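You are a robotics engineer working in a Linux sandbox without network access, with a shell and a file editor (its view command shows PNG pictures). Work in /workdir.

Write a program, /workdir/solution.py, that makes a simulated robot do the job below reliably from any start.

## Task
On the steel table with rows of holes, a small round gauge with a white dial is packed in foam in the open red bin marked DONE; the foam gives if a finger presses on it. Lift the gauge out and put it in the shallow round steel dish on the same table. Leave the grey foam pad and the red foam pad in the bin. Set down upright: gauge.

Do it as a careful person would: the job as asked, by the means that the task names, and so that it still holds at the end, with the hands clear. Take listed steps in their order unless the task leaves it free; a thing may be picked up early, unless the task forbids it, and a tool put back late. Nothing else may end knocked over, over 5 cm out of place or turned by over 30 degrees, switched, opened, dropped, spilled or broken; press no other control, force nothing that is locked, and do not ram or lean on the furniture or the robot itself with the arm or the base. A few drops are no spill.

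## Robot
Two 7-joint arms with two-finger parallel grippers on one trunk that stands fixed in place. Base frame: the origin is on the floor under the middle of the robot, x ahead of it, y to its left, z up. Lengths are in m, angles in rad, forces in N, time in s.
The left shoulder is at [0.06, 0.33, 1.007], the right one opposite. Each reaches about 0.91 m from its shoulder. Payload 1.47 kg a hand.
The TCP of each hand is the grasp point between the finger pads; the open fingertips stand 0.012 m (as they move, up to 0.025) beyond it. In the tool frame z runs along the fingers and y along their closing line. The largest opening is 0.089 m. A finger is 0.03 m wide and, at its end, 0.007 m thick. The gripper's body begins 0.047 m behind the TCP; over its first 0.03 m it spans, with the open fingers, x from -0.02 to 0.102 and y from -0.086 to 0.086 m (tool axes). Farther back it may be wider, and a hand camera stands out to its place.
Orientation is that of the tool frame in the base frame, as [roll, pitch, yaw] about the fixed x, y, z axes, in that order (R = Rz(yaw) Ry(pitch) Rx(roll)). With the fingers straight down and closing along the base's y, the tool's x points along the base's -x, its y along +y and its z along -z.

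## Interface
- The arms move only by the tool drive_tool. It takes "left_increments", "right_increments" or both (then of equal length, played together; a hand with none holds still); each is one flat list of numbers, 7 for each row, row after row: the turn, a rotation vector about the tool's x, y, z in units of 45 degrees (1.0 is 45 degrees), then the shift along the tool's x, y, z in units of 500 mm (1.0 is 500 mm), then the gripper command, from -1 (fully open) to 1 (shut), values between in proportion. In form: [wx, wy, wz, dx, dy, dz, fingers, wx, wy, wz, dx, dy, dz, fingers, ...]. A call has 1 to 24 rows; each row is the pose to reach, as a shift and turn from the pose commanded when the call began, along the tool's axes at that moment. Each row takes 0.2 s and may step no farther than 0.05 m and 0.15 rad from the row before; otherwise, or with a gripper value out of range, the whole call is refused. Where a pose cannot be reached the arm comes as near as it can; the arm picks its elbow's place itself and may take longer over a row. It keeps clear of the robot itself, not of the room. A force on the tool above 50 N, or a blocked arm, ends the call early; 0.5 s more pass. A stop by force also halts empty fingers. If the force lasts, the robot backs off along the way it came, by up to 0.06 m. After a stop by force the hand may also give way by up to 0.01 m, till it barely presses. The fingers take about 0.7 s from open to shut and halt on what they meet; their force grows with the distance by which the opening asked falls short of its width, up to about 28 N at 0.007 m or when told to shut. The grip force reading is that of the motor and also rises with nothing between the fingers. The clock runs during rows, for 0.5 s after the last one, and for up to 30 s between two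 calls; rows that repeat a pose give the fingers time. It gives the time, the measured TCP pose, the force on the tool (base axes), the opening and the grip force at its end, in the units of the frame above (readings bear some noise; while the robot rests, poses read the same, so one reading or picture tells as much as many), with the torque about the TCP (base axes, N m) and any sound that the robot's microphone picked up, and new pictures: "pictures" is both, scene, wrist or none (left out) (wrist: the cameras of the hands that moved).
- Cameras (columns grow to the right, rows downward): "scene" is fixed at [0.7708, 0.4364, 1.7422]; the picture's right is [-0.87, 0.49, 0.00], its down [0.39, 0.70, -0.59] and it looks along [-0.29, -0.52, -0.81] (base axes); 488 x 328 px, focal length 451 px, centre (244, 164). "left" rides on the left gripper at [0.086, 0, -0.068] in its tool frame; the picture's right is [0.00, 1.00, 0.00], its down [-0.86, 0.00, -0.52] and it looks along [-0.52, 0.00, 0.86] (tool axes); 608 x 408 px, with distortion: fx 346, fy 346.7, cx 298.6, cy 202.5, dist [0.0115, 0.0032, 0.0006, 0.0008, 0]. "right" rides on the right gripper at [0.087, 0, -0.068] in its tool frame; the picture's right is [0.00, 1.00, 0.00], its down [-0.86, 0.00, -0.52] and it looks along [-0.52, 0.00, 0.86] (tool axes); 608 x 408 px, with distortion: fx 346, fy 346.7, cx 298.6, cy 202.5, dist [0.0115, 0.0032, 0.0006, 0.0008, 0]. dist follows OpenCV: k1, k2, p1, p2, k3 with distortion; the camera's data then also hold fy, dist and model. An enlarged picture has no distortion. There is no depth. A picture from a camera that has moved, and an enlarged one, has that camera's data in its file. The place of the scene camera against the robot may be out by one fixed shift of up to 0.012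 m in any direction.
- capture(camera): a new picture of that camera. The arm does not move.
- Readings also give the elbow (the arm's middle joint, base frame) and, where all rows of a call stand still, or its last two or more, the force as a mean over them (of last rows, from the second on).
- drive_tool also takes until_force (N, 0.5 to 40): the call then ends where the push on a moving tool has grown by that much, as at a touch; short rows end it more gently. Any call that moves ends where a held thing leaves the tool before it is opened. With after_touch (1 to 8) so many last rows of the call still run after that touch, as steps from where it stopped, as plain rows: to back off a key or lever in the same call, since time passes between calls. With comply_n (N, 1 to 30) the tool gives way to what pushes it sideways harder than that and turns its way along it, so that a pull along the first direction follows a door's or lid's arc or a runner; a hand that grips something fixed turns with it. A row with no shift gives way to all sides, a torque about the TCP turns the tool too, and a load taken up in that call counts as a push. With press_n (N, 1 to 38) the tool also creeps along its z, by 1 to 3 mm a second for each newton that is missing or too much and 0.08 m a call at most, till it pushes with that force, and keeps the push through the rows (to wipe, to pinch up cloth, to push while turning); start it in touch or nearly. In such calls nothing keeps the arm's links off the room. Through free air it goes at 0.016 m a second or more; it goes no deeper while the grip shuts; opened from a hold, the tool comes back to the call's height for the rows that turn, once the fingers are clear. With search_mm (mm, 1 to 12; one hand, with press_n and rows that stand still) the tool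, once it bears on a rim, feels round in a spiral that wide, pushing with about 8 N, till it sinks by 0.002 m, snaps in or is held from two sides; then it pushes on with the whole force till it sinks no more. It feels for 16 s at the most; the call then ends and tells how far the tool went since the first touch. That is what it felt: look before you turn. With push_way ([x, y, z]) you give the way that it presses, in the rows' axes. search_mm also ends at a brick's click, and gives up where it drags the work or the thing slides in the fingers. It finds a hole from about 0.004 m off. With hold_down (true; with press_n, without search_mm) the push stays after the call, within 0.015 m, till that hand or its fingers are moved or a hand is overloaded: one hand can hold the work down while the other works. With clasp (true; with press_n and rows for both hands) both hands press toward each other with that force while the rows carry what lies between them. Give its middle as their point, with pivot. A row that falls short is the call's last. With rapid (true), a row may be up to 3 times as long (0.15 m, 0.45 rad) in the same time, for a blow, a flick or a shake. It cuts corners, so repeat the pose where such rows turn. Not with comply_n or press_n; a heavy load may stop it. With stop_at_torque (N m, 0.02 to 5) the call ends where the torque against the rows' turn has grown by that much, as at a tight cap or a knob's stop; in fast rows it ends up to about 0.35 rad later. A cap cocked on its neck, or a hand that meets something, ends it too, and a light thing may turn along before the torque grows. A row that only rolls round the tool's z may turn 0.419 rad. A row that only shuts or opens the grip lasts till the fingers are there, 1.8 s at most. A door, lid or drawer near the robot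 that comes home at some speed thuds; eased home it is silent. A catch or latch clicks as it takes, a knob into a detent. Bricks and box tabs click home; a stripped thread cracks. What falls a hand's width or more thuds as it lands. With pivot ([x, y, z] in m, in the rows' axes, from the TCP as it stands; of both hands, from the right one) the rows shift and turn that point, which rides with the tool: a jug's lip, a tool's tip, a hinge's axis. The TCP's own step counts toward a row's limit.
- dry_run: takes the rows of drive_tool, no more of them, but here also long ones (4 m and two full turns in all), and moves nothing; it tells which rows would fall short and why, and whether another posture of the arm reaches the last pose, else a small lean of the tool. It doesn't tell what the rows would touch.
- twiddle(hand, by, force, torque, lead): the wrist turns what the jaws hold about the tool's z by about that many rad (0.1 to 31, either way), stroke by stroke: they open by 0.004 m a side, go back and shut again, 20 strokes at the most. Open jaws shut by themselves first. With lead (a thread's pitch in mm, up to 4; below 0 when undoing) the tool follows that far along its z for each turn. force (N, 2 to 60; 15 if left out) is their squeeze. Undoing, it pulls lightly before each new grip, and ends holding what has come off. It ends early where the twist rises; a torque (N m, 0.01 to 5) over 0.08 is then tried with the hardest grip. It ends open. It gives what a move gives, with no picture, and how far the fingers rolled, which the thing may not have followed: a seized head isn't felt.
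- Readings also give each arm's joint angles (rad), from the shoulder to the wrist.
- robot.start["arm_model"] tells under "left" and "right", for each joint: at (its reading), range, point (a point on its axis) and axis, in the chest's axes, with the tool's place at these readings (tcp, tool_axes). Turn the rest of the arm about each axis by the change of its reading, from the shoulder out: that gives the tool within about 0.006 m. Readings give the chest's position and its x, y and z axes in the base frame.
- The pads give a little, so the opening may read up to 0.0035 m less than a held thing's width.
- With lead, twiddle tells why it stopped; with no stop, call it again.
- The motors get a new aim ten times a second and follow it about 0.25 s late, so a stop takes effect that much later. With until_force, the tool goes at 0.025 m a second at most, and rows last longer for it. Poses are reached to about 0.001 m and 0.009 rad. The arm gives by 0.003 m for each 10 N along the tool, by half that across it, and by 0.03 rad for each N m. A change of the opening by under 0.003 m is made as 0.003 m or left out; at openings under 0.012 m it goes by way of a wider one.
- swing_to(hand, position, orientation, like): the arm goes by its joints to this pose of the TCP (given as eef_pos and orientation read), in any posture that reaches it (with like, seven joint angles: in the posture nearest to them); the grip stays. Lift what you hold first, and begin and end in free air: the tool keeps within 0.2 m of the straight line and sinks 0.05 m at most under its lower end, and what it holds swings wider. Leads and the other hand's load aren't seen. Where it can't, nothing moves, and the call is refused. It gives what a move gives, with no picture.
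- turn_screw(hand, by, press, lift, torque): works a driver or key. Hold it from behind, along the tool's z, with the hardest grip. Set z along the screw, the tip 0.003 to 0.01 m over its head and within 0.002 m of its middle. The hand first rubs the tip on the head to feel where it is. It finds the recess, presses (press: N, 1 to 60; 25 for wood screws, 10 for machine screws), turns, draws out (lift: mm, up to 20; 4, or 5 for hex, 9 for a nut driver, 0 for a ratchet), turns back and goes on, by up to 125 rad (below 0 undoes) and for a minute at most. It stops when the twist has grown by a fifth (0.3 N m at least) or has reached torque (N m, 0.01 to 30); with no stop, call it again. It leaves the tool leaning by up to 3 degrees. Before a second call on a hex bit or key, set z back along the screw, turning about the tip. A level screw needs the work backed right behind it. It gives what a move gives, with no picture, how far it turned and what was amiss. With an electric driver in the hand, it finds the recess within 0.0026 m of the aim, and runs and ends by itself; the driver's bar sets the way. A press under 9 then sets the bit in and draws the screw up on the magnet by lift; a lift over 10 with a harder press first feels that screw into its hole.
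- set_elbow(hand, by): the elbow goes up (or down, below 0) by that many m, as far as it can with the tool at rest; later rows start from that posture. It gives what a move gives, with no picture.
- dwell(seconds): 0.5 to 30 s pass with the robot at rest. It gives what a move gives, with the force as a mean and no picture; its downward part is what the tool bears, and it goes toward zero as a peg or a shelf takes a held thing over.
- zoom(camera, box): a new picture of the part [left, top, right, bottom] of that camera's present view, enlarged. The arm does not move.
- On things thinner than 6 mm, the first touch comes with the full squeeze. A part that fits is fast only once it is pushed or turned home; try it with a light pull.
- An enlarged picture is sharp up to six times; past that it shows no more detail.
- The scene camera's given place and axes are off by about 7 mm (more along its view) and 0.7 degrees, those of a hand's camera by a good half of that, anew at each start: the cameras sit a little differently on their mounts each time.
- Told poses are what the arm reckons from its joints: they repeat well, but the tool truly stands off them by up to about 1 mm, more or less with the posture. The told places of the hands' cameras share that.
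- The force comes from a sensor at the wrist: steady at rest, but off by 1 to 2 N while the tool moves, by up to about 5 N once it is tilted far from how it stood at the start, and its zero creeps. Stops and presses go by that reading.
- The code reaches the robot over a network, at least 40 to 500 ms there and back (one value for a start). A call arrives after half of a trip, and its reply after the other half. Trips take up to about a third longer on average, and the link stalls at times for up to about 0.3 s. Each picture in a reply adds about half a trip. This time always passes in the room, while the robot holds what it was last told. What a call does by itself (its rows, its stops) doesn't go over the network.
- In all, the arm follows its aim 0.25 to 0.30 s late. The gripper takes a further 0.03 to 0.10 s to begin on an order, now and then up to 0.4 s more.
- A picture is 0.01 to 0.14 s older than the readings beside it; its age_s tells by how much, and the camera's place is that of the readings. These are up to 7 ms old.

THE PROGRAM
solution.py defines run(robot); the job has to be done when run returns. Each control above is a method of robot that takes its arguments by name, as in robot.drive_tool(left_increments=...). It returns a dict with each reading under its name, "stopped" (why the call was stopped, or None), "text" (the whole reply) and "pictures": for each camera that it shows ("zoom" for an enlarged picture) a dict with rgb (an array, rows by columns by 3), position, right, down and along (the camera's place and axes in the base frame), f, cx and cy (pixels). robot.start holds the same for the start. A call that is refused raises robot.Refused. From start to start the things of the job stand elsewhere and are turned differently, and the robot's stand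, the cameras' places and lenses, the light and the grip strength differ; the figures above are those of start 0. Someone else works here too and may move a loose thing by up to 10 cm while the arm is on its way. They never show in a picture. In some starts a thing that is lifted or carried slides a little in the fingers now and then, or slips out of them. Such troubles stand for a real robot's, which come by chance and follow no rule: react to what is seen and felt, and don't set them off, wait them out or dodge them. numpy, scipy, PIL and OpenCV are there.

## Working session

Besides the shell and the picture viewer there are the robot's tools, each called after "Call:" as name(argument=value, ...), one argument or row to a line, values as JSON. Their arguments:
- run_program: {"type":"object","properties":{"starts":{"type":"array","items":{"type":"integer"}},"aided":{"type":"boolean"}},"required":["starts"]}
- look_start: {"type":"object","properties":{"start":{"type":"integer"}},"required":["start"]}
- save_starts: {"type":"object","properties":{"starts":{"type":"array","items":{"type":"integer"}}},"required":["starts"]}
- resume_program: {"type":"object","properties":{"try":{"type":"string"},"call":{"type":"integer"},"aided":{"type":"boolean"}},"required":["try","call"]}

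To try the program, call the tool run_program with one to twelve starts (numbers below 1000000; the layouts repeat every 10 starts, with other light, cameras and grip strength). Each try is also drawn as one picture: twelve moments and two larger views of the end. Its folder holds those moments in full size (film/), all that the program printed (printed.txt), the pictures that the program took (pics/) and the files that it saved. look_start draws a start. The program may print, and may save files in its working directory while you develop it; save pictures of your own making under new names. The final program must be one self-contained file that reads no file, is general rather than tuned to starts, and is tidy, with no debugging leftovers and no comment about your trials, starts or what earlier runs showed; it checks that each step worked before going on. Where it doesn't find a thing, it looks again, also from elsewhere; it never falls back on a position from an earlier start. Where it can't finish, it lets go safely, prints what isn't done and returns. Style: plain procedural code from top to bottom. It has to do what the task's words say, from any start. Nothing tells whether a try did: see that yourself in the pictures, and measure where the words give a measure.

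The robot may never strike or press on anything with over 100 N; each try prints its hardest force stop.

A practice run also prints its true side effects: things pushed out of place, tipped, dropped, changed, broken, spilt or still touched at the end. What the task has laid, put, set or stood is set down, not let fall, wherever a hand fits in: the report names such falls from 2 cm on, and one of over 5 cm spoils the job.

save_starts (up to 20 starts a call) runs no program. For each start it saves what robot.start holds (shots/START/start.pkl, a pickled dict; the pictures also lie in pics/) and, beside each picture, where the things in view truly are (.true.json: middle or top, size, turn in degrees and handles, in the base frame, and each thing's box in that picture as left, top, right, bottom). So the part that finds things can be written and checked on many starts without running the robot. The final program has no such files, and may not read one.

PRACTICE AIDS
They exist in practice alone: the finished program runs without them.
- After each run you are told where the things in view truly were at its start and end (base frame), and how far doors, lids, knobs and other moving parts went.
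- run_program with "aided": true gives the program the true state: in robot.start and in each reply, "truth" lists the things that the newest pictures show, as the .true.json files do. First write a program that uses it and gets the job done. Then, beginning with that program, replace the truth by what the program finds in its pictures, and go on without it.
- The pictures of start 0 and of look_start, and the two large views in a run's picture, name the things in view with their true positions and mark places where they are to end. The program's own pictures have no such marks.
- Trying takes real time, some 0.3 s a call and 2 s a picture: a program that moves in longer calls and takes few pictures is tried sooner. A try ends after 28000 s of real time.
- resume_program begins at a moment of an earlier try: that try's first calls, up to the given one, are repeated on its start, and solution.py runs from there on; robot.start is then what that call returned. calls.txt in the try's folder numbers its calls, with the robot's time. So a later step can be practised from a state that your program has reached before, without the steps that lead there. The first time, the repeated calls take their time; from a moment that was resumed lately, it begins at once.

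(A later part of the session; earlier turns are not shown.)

View /workdir/m0.png

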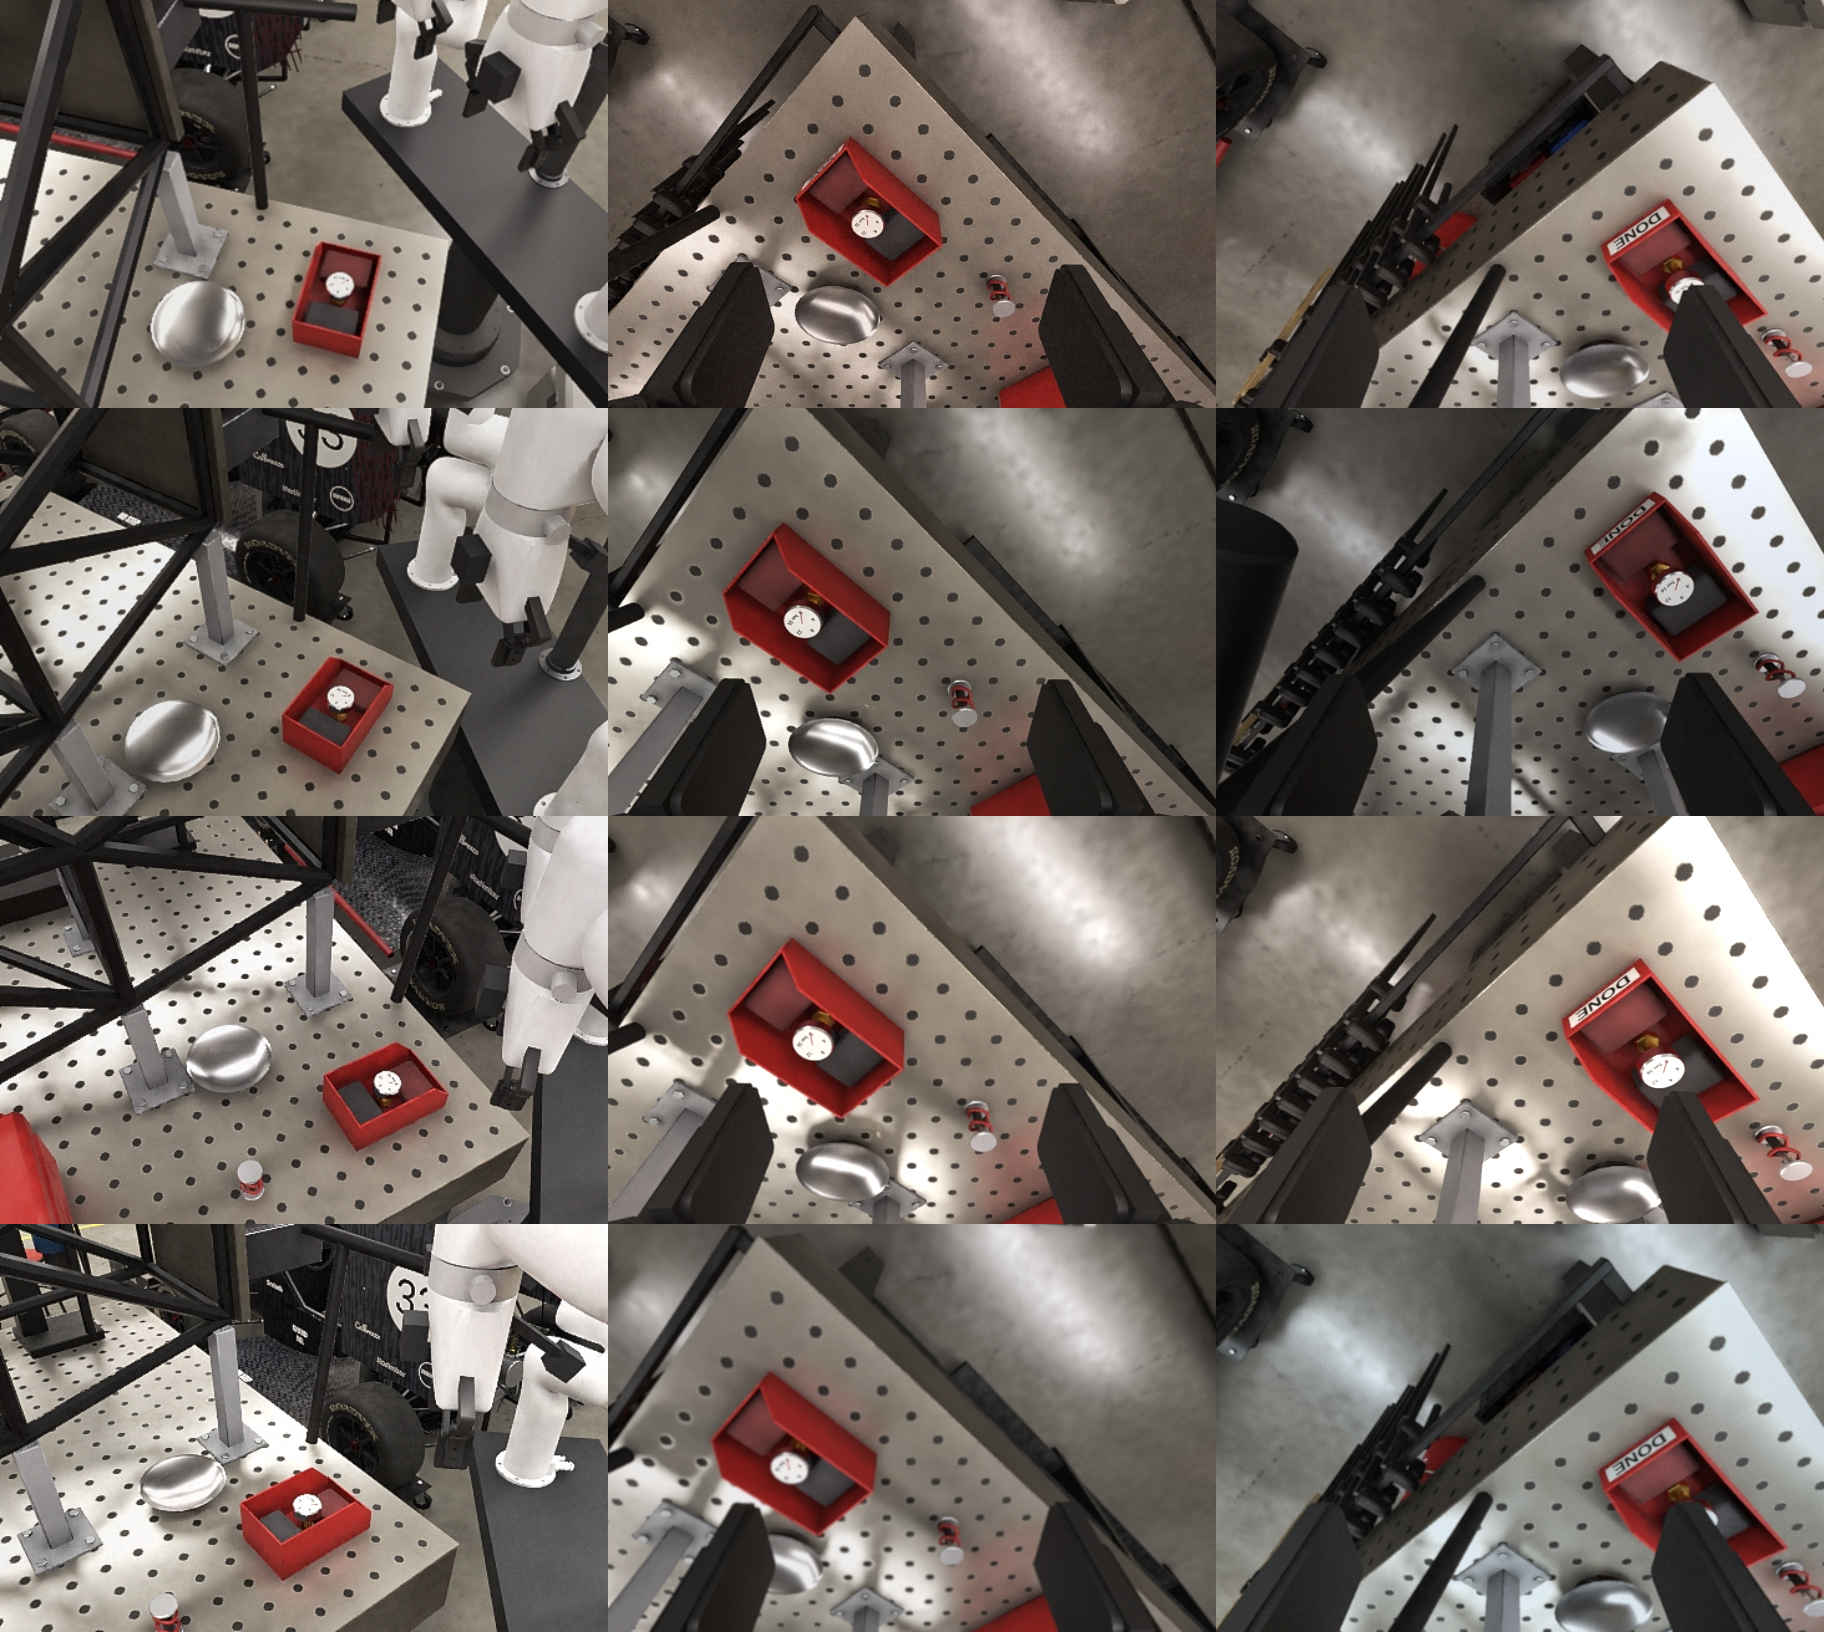

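View /workdir/m1.png

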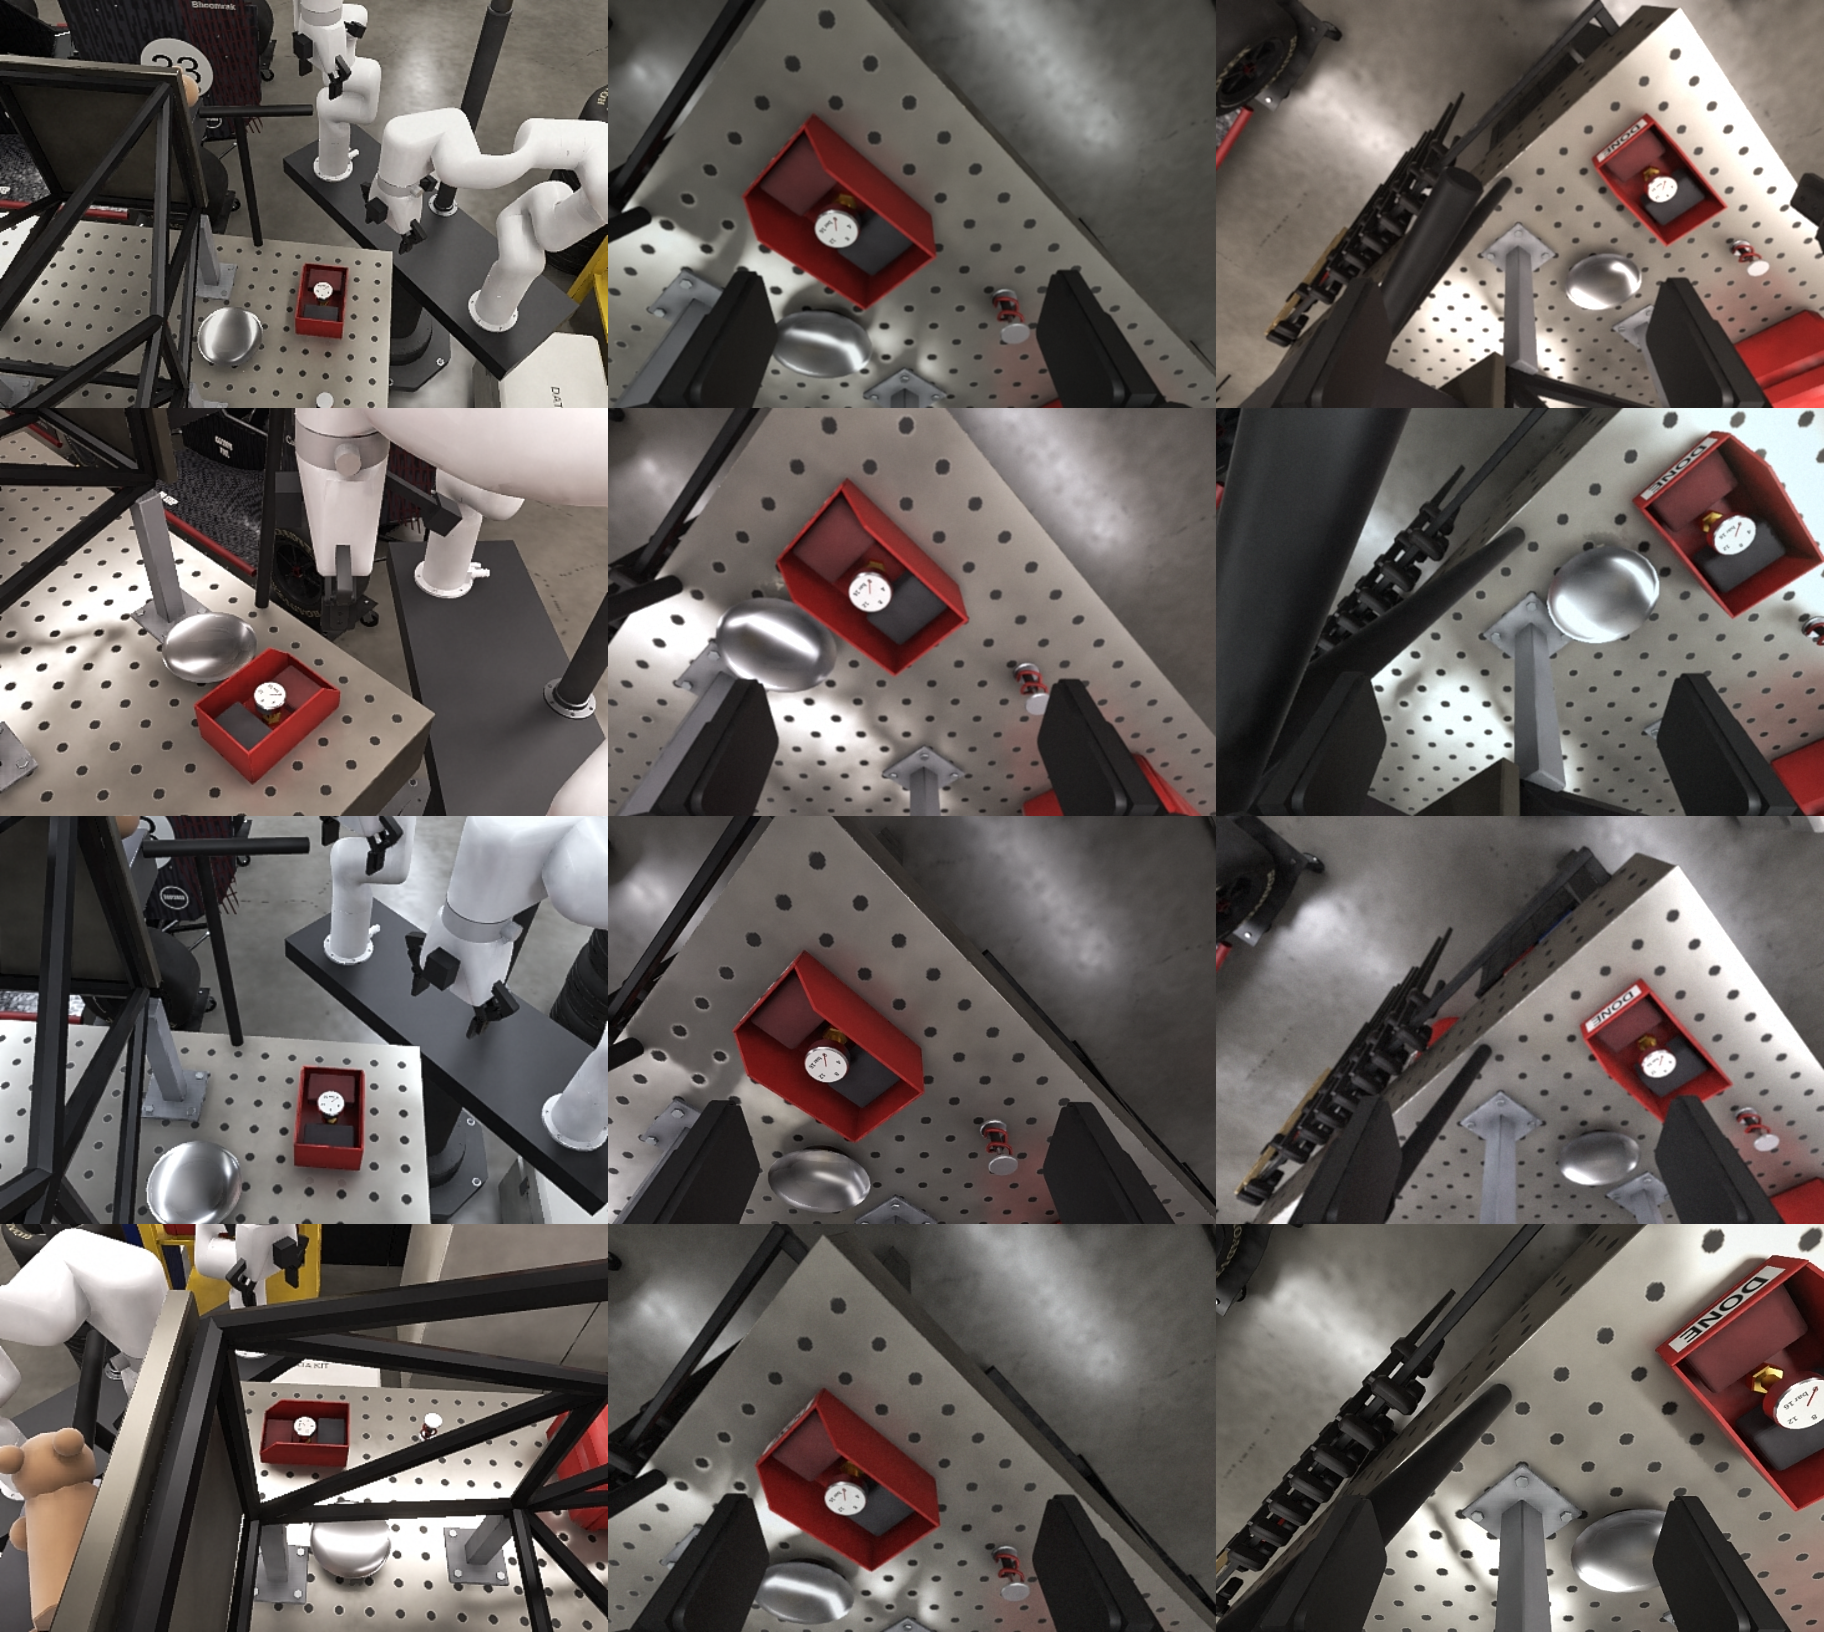

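View /workdir/m2.png

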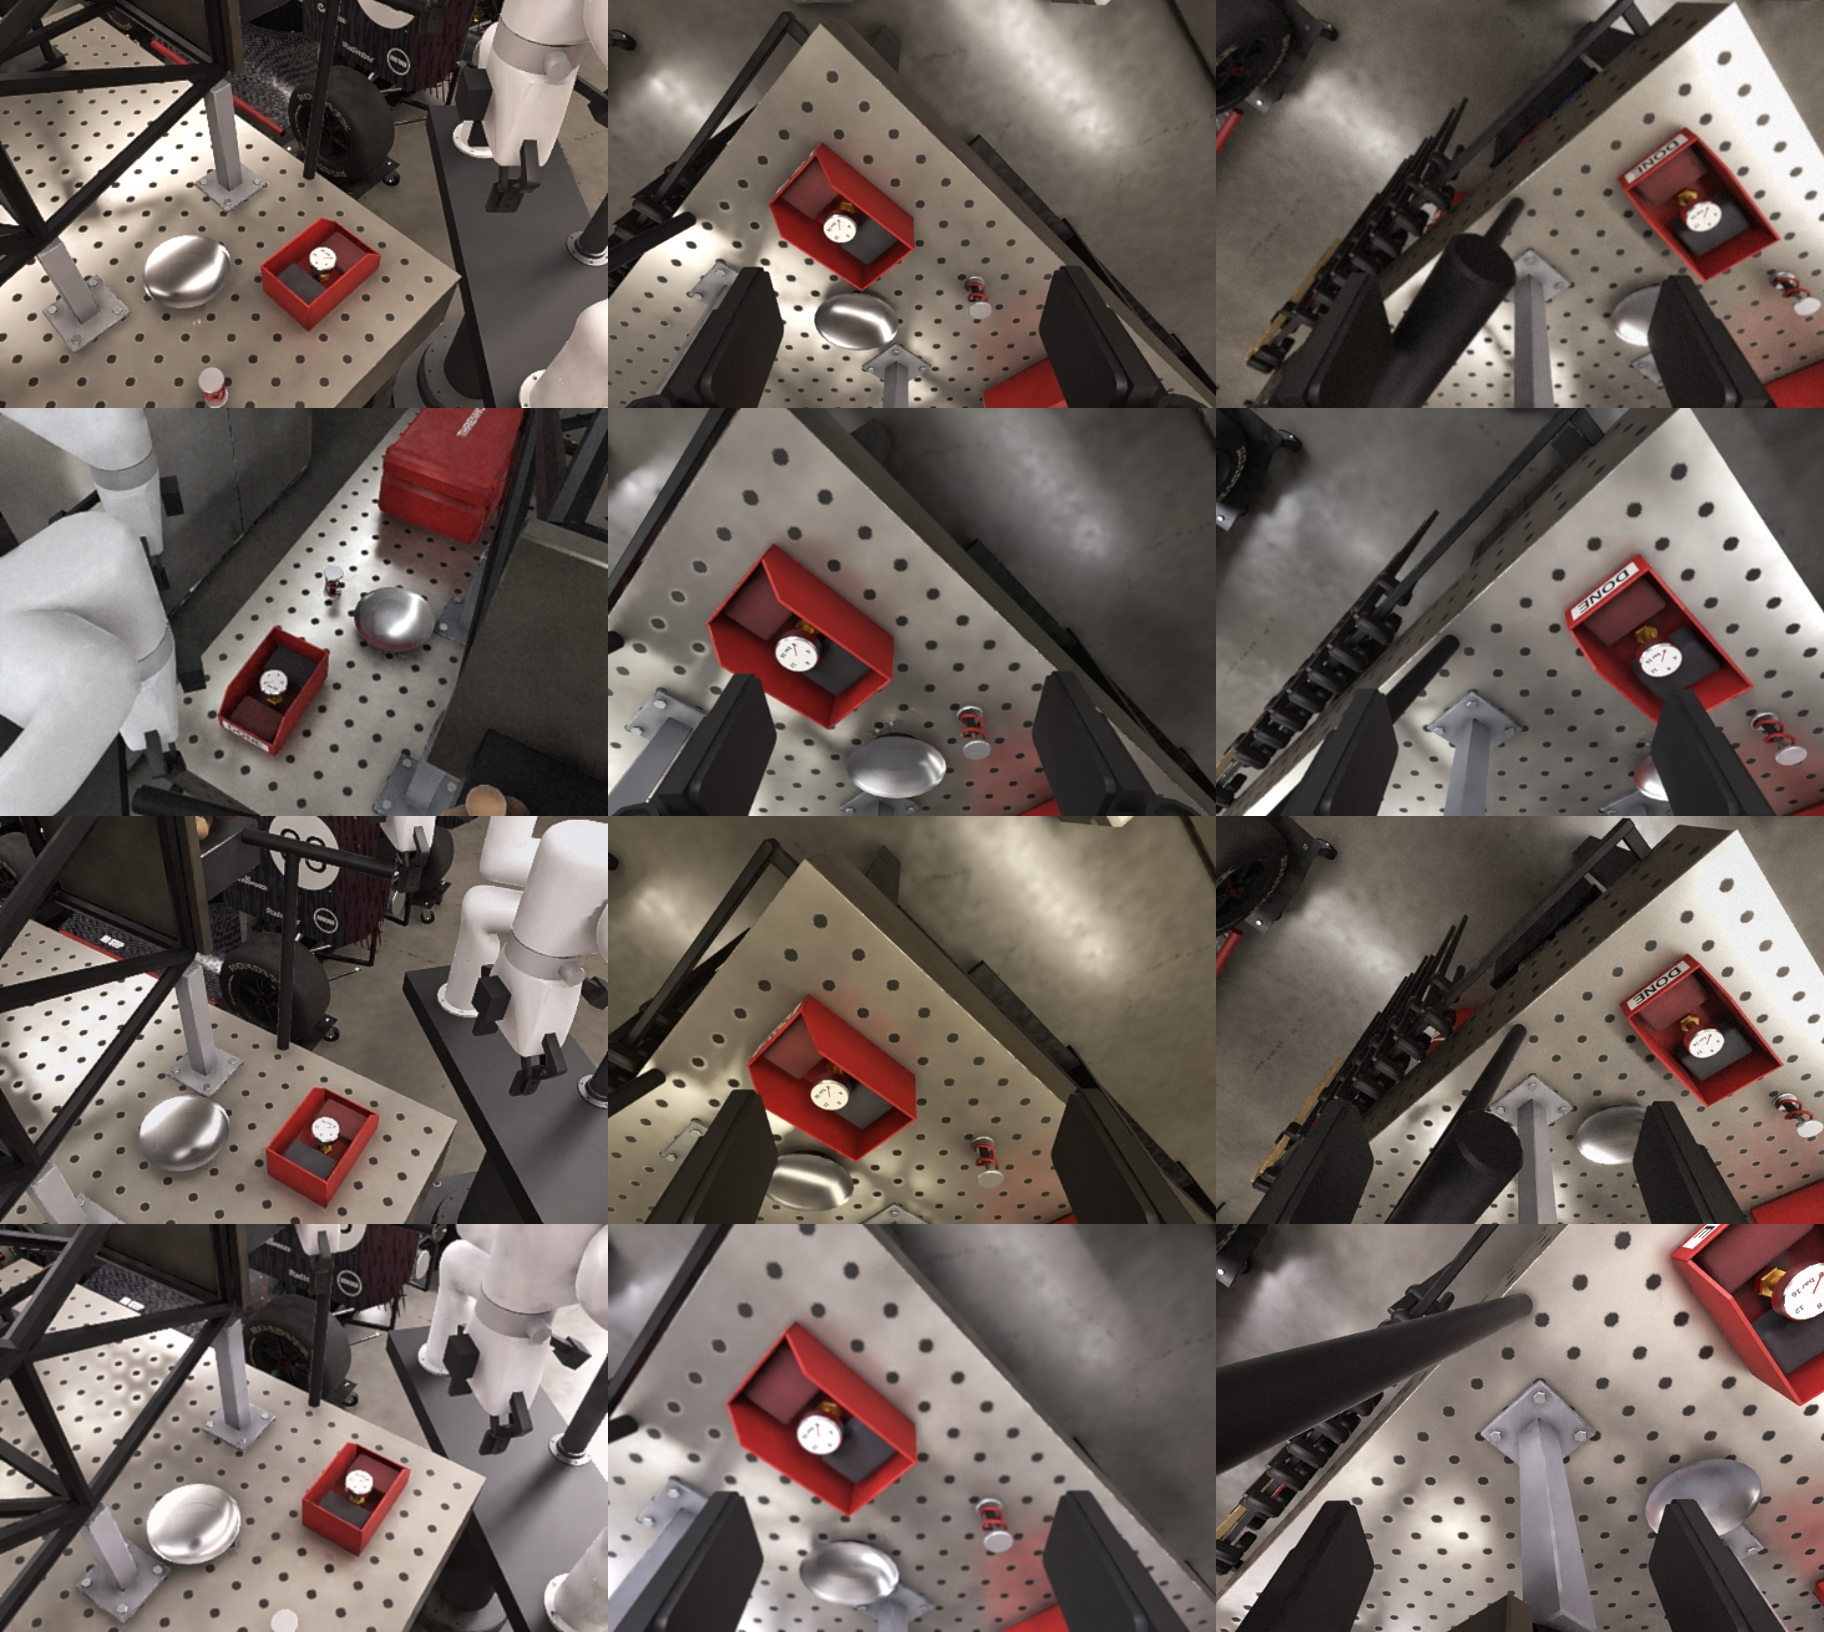

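```bash
cd /workdir; cat > big.py <<'E'
import pickle,json,numpy as np,cv2
ims=[]
for i in range(20):
    s=pickle.load(open(f'shots/{i}/start.pkl','rb'))
    ims.append(cv2.resize(s['pictures']['scene']['rgb'],None,fx=2,fy=2,interpolation=cv2.INTER_CUBIC))
    cv2.putText(ims[-1],str(i),(10,30),0,1,(0,255,0),2)
for k,ids in enumerate([(2,3,4,8),(12,13,14,16),(15,17,18,19)]):
    a=[ims[j] for j in ids]
    cv2.imwrite(f'b{k}.png',np.vstack([np.hstack(a[:2]),np.hstack(a[2:])])[...,::-1])
E
python3 big.py
```

```text
(no output)
```

View /workdir/b0.png

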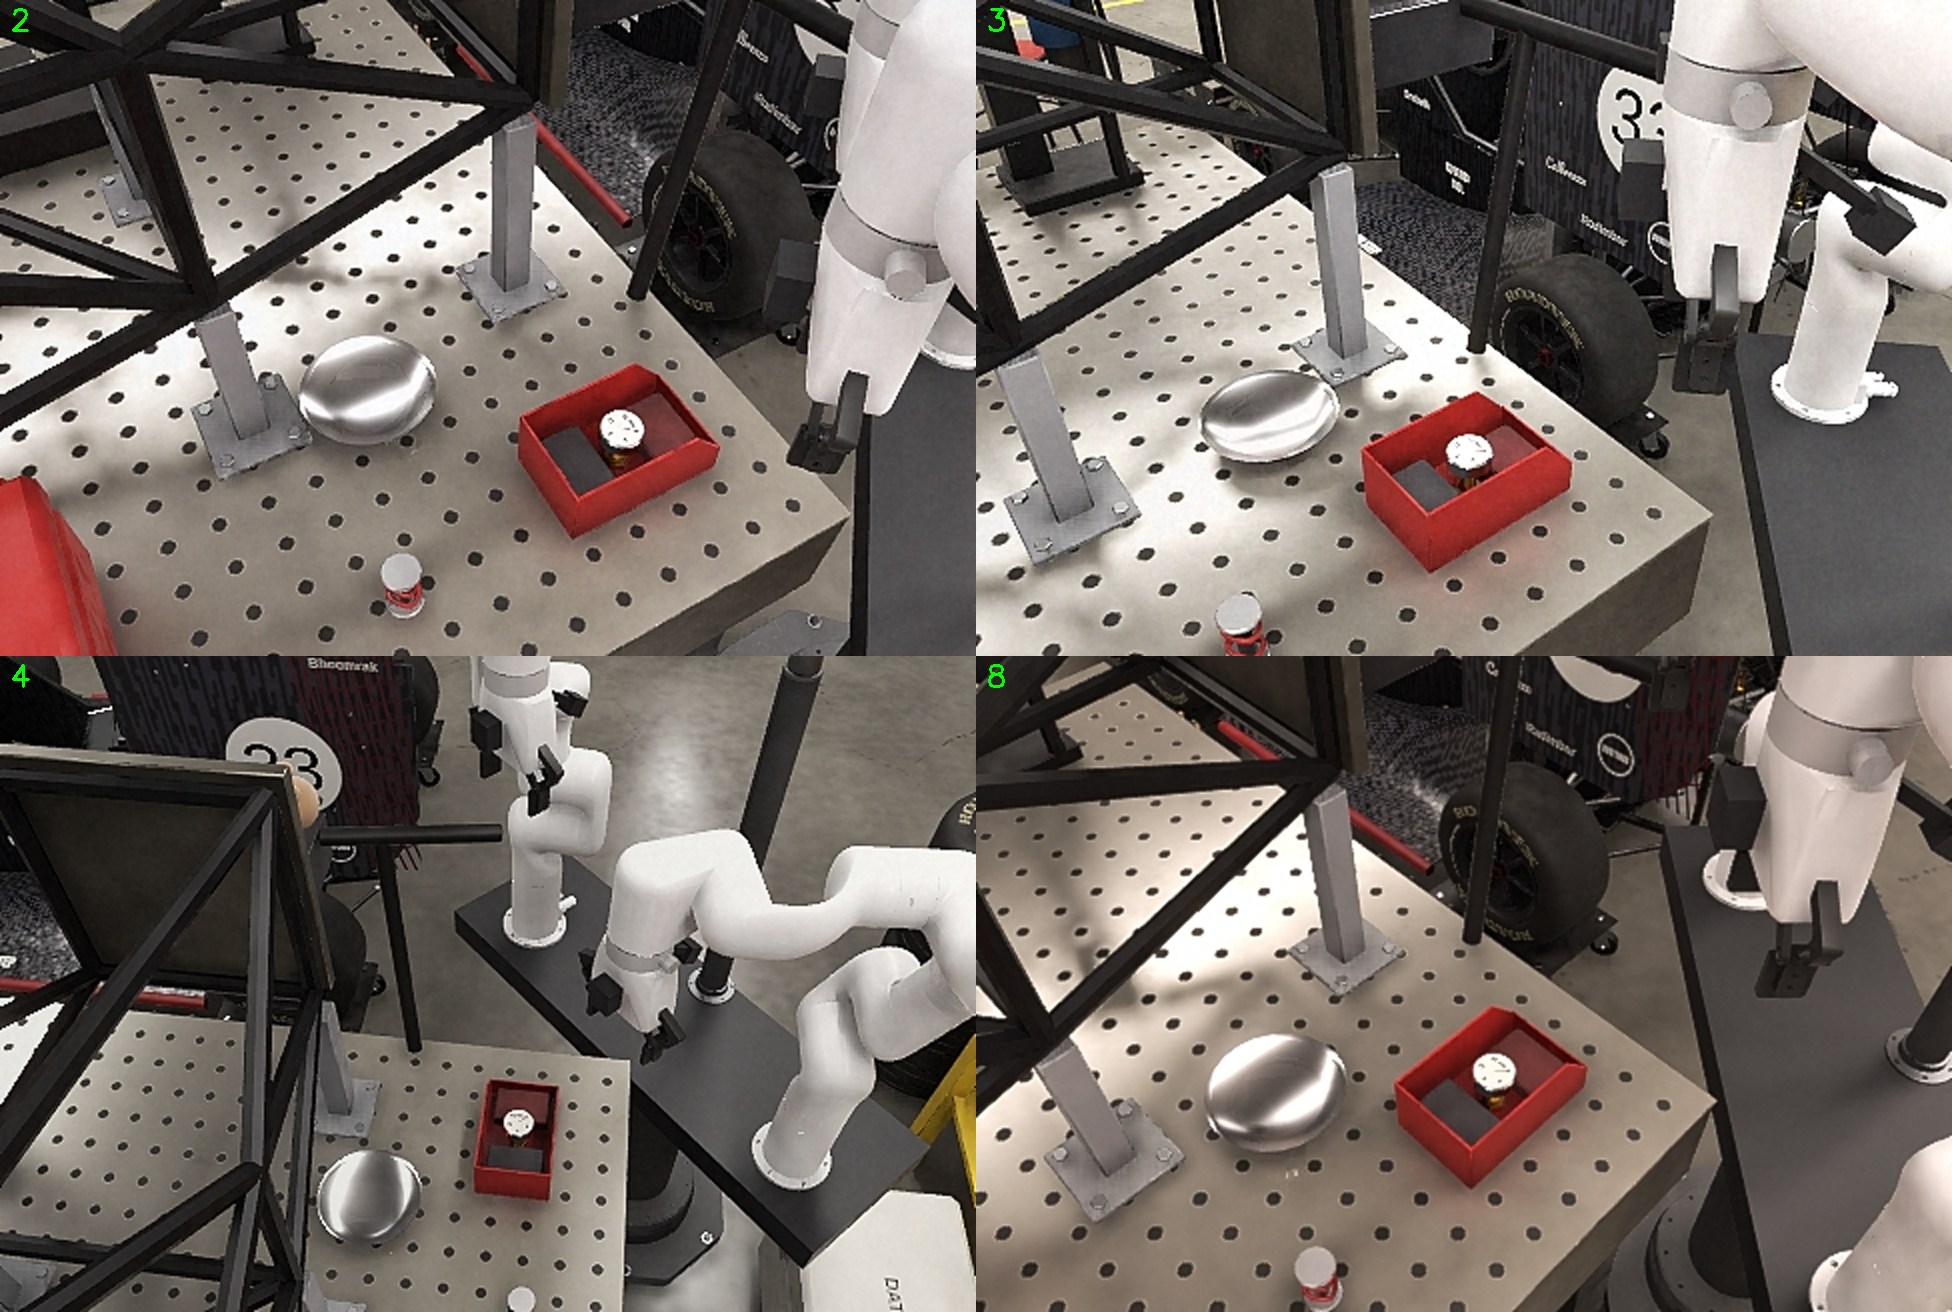

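View /workdir/b1.png

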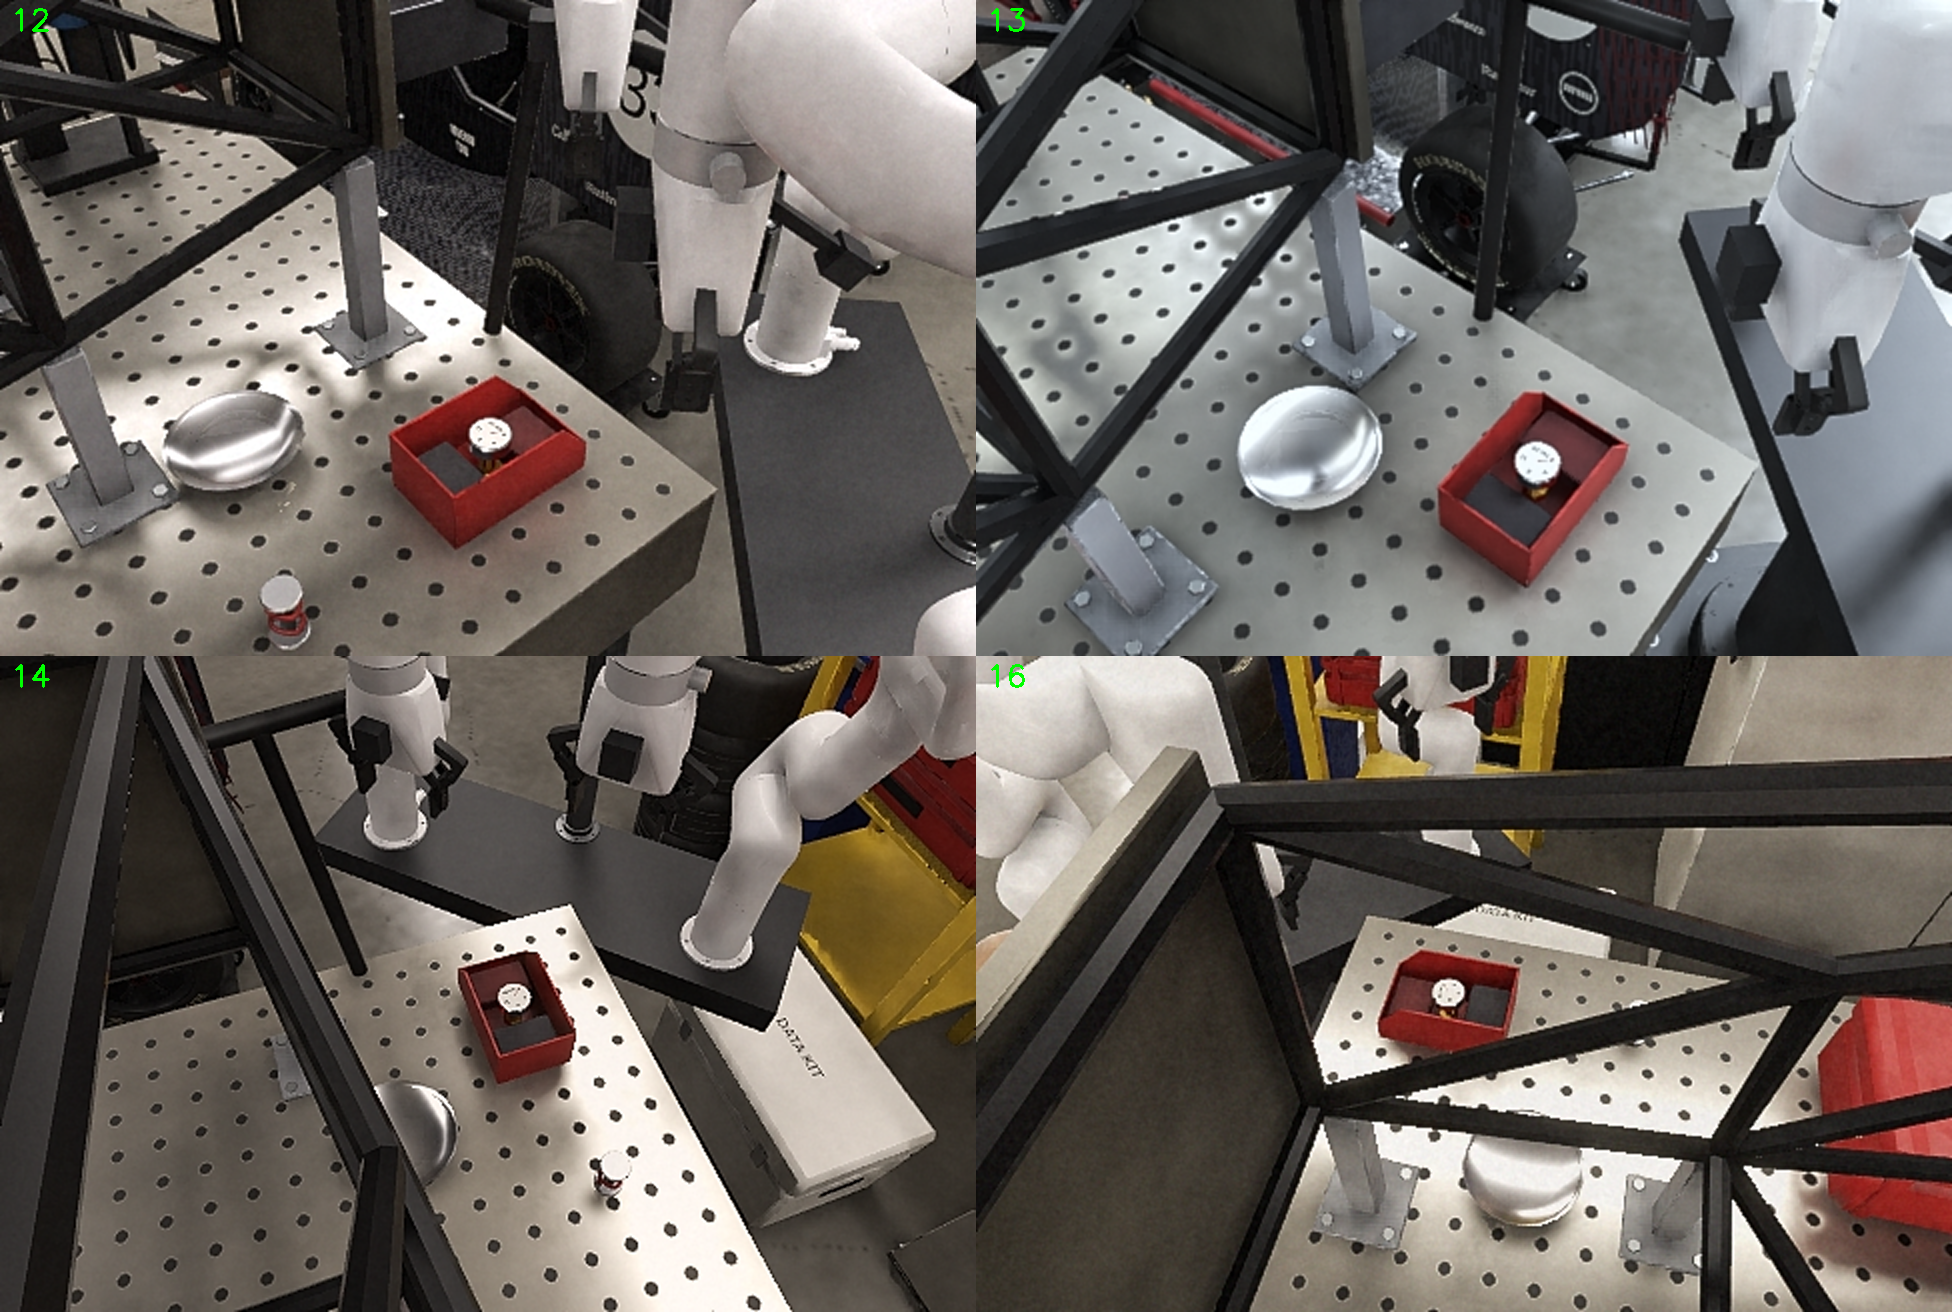

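```bash
cd /workdir; cat > tri.py <<'E'
import pickle,json,numpy as np,cv2
def load(i):
    s=pickle.load(open(f'shots/{i}/start.pkl','rb'))
    T={}
    for c in ['scene','left','right']:
        for t in json.load(open(f'shots/{i}/pics/000_{c}.true.json'))['things']: T.setdefault(t['name'],t)
    return s,T
P={'A':{2:(525,102),3:(369,152),8:(359,119),12:(360,145),13:(359,165),16:(339,439)},
'B':{2:(207,300),3:(39,338),8:(69,379),12:(55,335),13:(99,485),16:(746,489)},
'Atop':{4:(270,134),16:(259,156),14:(145,14)},
'Btop':{2:(130,60),4:(255,519),16:(859,319),14:(380,499)},
'Afoot':{2:(512,280),3:(374,346),8:(373,300),12:(368,328),13:(380,342),16:(392,545)},
'Bfoot':{2:(250,425),3:(96,505),8:(138,500),12:(112,488),13:(165,595)},
'polefoot':{2:(636,297),3:(500,352),8:(496,287),12:(492,332),13:(508,318),14:(360,318)},
'poletop':{3:(548,22),4:(385,178),12:(540,20),14:(262,80)},
'corner':{2:(850,513),3:(736,514),8:(741,445),12:(716,490),13:(781,460),4:(630,405),14:(570,249)},
}
for n,d in P.items():
    A=np.zeros((3,3));b=np.zeros(3);L=[]
    for i,(u,v) in d.items():
        s,T=load(i);p=s['pictures']['scene']
        o=p['position']-np.array(T['finished parts bin']['centre'])*[1,1,0]
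        r=p['along']+p['right']*(u/2-p['cx'])/p['f']+p['down']*(v/2-p['cy'])/p['f'];r/=np.linalg.norm(r)
        M=np.eye(3)-np.outer(r,r);A+=M;b+=M@o;L.append((M,o))
    x=np.linalg.solve(A,b)
    print(n,x.round(3),'u,v',round((x[0]+x[1])/2**.5,3),round((x[0]-x[1])/2**.5,3),[round(np.linalg.norm(M@(x-o)),3) for M,o in L])
E
python3 tri.py
```

```text
A [ 0.161 -0.239  1.148] u,v -0.055 0.283 [np.float64(0.009), np.float64(0.003), np.float64(0.002), np.float64(0.007), np.float64(0.004), np.float64(0.001)]
B [0.373 0.058 1.103] u,v 0.304 0.223 [np.float64(0.006), np.float64(0.002), np.float64(0.001), np.float64(0.008), np.float64(0.004), np.float64(0.002)]
Atop [ 0.166 -0.232  1.461] u,v -0.047 0.282 [np.float64(0.01), np.float64(0.003), np.float64(0.008)]
Btop [0.366 0.062 1.343] u,v 0.302 0.215 [np.float64(0.005), np.float64(0.012), np.float64(0.003), np.float64(0.009)]
Afoot [ 0.17  -0.225  0.899] u,v -0.039 0.28 [np.float64(0.012), np.float64(0.005), np.float64(0.004), np.float64(0.01), np.float64(0.006), np.float64(0.006)]
Bfoot [0.369 0.067 0.918] u,v 0.308 0.213 [np.float64(0.007), np.float64(0.004), np.float64(0.004), np.float64(0.005), np.float64(0.005)]
polefoot [ 0.019 -0.25   0.891] u,v -0.163 0.19 [np.float64(0.011), np.float64(0.001), np.float64(0.005), np.float64(0.008), np.float64(0.005), np.float64(0.004)]
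poletop [-0.014 -0.329  1.257] u,v -0.243 0.223 [np.float64(0.008), np.float64(0.006), np.float64(0.002), np.float64(0.007)]
corner [-0.239 -0.022  0.888] u,v -0.185 -0.153 [np.float64(0.01), np.float64(0.001), np.float64(0.005), np.float64(0.009), np.float64(0.007), np.float64(0.012), np.float64(0.009)]
```

```bash
cd /workdir; cat > lib0.py <<'E'
import numpy as np, cv2, pickle
from scipy.spatial.transform import Rotation as Rot
def pose(r,h='left'):
    return np.array(r[h+'_eef_pos']),Rot.from_euler('xyz',r[h+'_orientation']).as_matrix()
def attitude(heading,lean):
    return Rot.from_euler('yz',[-lean,heading]).as_matrix()@np.diag([-1.,1,-1])
def rows_to(p0,R0,p,R,g,step=0.03,turn=0.1):
    d=R0.T@(np.array(p)-p0); w=Rot.from_matrix(R0.T@R).as_rotvec()
    n=int(max(1,np.ceil(np.linalg.norm(d)/step),np.ceil(np.linalg.norm(w)/turn)))
    n=min(n,24)
    return [float(x) for k in range(1,n+1) for x in (*(w*k/n/(np.pi/4)),*(d*k/n/0.5),g)]
def go(robot,r,p,R,g,step=0.03,**kw):
    p0,R0=pose(r)
    r=robot.drive_tool(left_increments=rows_to(p0,R0,p,R,g,step),**kw)
    p1,R1=pose(r)
    print('go',np.round(p,4),'->',p1,'rot err',Rot.from_matrix(R1.T@R).magnitude().round(4),'F',r['left_contact_force'],'w',r['left_grip_width'],r['left_grip_force'],r['stopped'],r['clock'])
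    return r
def proj(pic,P):
    d=np.asarray(P)-pic['position']; z=d@pic['along']
    return np.stack([pic['cx']+pic['f']*(d@pic['right'])/z,pic['cy']+pic['f']*(d@pic['down'])/z],-1)
def zoom_at(robot,cam,pic,P,half):
    u,v=proj(pic,P); H,W=pic['rgb'].shape[:2]
    hw=half*W/H
    u=np.clip(u,hw,W-hw);v=np.clip(v,half,H-half)
    return robot.zoom(camera=cam,box=[int(u-hw),int(v-half),int(u+hw),int(v+half)])
E
cat > ex1.py <<'E'
def run(robot):
    r=robot.start
    print(r['truth'])
    T={t['name']:t for t in (r['truth']['things'] if isinstance(r['truth'],dict) else r['truth'])}
    g=np.array(T['screw-in compression gauge']['centre']); d=np.array(T['magnetic parts dish']['centre'])
    sc=r['pictures']['scene']
    hd=np.radians(-45)
    r=go(robot,r,[g[0]-0.02,g[1]+0.02,1.10],attitude(hd,0),-1,pictures='both')
    print(r['text'])
    z=zoom_at(robot,'left',r['pictures']['left'],g,70)
    print(z['text'],{k:v for k,v in z['pictures']['zoom'].items() if k!='rgb'},z['pictures']['zoom']['rgb'].shape)
    R=attitude(hd,np.radians(22))
    tcp=np.array([g[0],g[1],0.954])
    r=go(robot,r,tcp+[0,0,0.09],R,-0.5,pictures='both')
    zoom_at(robot,'scene',sc,tcp+[0,0,0.15],70)
    r=go(robot,r,tcp,R,-0.5,step=0.01,until_force=5,pictures='both')
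    zoom_at(robot,'scene',sc,tcp+[0,0,0.05],50)
    r=go(robot,r,tcp,R,1,pictures='both')
    r=go(robot,r,tcp+[0,0,0.10],R,1,step=0.01,pictures='both')
    zoom_at(robot,'scene',sc,tcp+[0,0,0.10],40)
    r=robot.dwell(seconds=1); print(r['text'])
    f=np.array([np.cos(hd),np.sin(hd),0])
    pl=np.array([d[0],d[1],0.952])
    r=go(robot,r,pl-0.08*f+[0,0,0.10],R,1,pictures='both')
    r=go(robot,r,pl-0.02*f+[0,0,0.04],R,1,step=0.01,until_force=5,pictures='both')
    r=go(robot,r,pl+[0,0,0.015],R,1,step=0.01,until_force=5,pictures='both')
    zoom_at(robot,'scene',sc,pl+[0,0,0.10],70)
    r=go(robot,r,pl+[0,0,-0.01],R,1,step=0.002,until_force=2,pictures='both')
    print(r['text'])
    p,_=pose(r)
    r=go(robot,r,p,R,-0.5,pictures='both')
    r=go(robot,r,p-0.1*R[:,2],R,-0.5,step=0.01,pictures='both')
    print(r['truth'])
E
cat lib0.py ex1.py > solution.py
```

```text
(no output)
```

Call:
run_program(
  starts=[2],
  aided=true,
)

```text
start 2: the program crashed; ended at 3 s after 1 calls; force stops 0; side effects: none; picture: runs/002_start2/film.png
truly, at the start (base frame, m): screw-in compression gauge middle [0.46, 0.106, 0.933], turned -45.0 degrees; magnetic parts dish middle [0.725, 0.106, 0.914], turned -95.0 degrees; foam applicator middle [0.496, 0.143, 0.922]; scouring pad middle [0.423, 0.07, 0.915]; finished parts bin middle [0.46, 0.106, 0.937], turned -45.0 degrees; red valve spring retainer middle [0.615, 0.304, 0.955], slid to -0.0 (shut 0.0, open 0.016); valve spring middle [0.615, 0.304, 0.917], turned -45.0 degrees
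truly, at the end (base frame, m): screw-in compression gauge middle [0.46, 0.106, 0.933], turned -45.0 degrees; magnetic parts dish middle [0.725, 0.106, 0.914], turned -95.0 degrees; foam applicator middle [0.496, 0.143, 0.922]; scouring pad middle [0.423, 0.07, 0.915]; finished parts bin middle [0.46, 0.106, 0.937], turned -45.0 degrees; red valve spring retainer middle [0.615, 0.304, 0.955], slid to -0.0 (shut 0.0, open 0.016); valve spring middle [0.615, 0.304, 0.917], turned -45.0 degrees
truly, parts that move: red valve spring retainer slides from 0 (shut) to 16 (open) mm: -0 at the start, -0 to -0 on the way, -0 at the end
[{'name': 'screw-in compression gauge', 'centre': [0.46, 0.106, 0.933], 'size': [0.044, 0.044, 0.058], 'yaw': -45.0, 'tilt': 0, 'foot_top_z': [0.904, 0.962]}, {'name': 'magnetic parts dish', 'centre': [0.725, 0.106, 0.914], 'size': [0.144, 0.144, 0.028], 'yaw': -95.0, 'tilt': 0, 'foot_top_z': [0.9, 0.928]}, {'name': 'foam applicator', 'centre': [0.496, 0.143, 0.922], 'corners': [[0.542, 0.134, 0.929], [0.488, 0.188, 0.917], [0.451, 0.152, 0.929], [0.505, 0.098, 0.929]], 'top_z': 0.939}, {'name': 'scouring pad', 'centre': [0.423, 0.07, 0.915], 'corners': [[0.468, 0.061, 0.917], [0.414, 0.115, 0.917], [0.378, 0.078, 0.914], [0.432, 0.024, 0.917]], 'top_z': 0.926}, {'name': 'finished parts bin', 'centre': [0.46, 0.106, 0.937], 'size': [0.105, 0.17, 0.075], 'yaw': -45.0, 'tilt': 0, 'foot_top_z': [0.9, 0.975]}, {'name': 'red valve spring retainer', 'centre': [0.615, 0.304, 0.955], 'moves': 'slides', 'axis': [0.0, 0.0, -1.0], 'now': -0.0, 'shut_open': [0.0, 0.016]}, {'name': 'valve spring', 'centre': [0.615, 0.304, 0.917], 'size': [0.036, 0.036, 0.035], 'yaw': -45.0, 'tilt': 0, 'foot_top_z': [0.9, 0.935]}]
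Traceback (most recent call last):
  File "solution.py", line 33, in run
    r=go(robot,r,[g[0]-0.02,g[1]+0.02,1.10],attitude(hd,0),-1,pictures='both')
  File "solution.py", line 16, in go
    print('go',np.round(p,4),'->',p1,'rot err',Rot.from_matrix(R1.T@R).magnitude().round(4),'F',r['left_contact_force'],'w',r['left_grip_width'],r['left_grip_force'],r['stopped'],r['clock'])
                                               ^^^^^^^^^^^^^^^^^^^^^^^^^^^^^^^^^^^^^^^^^
AttributeError: 'float' object has no attribute 'round'
```

```bash
cd /workdir; sed -i 's/Rot.from_matrix(R1.T@R).magnitude().round(4)/round(Rot.from_matrix(R1.T@R).magnitude(),4)/' lib0.py; sed -i "/print(r\['truth'\])/d" ex1.py; cat lib0.py ex1.py > solution.py
```

```text
(no output)
```

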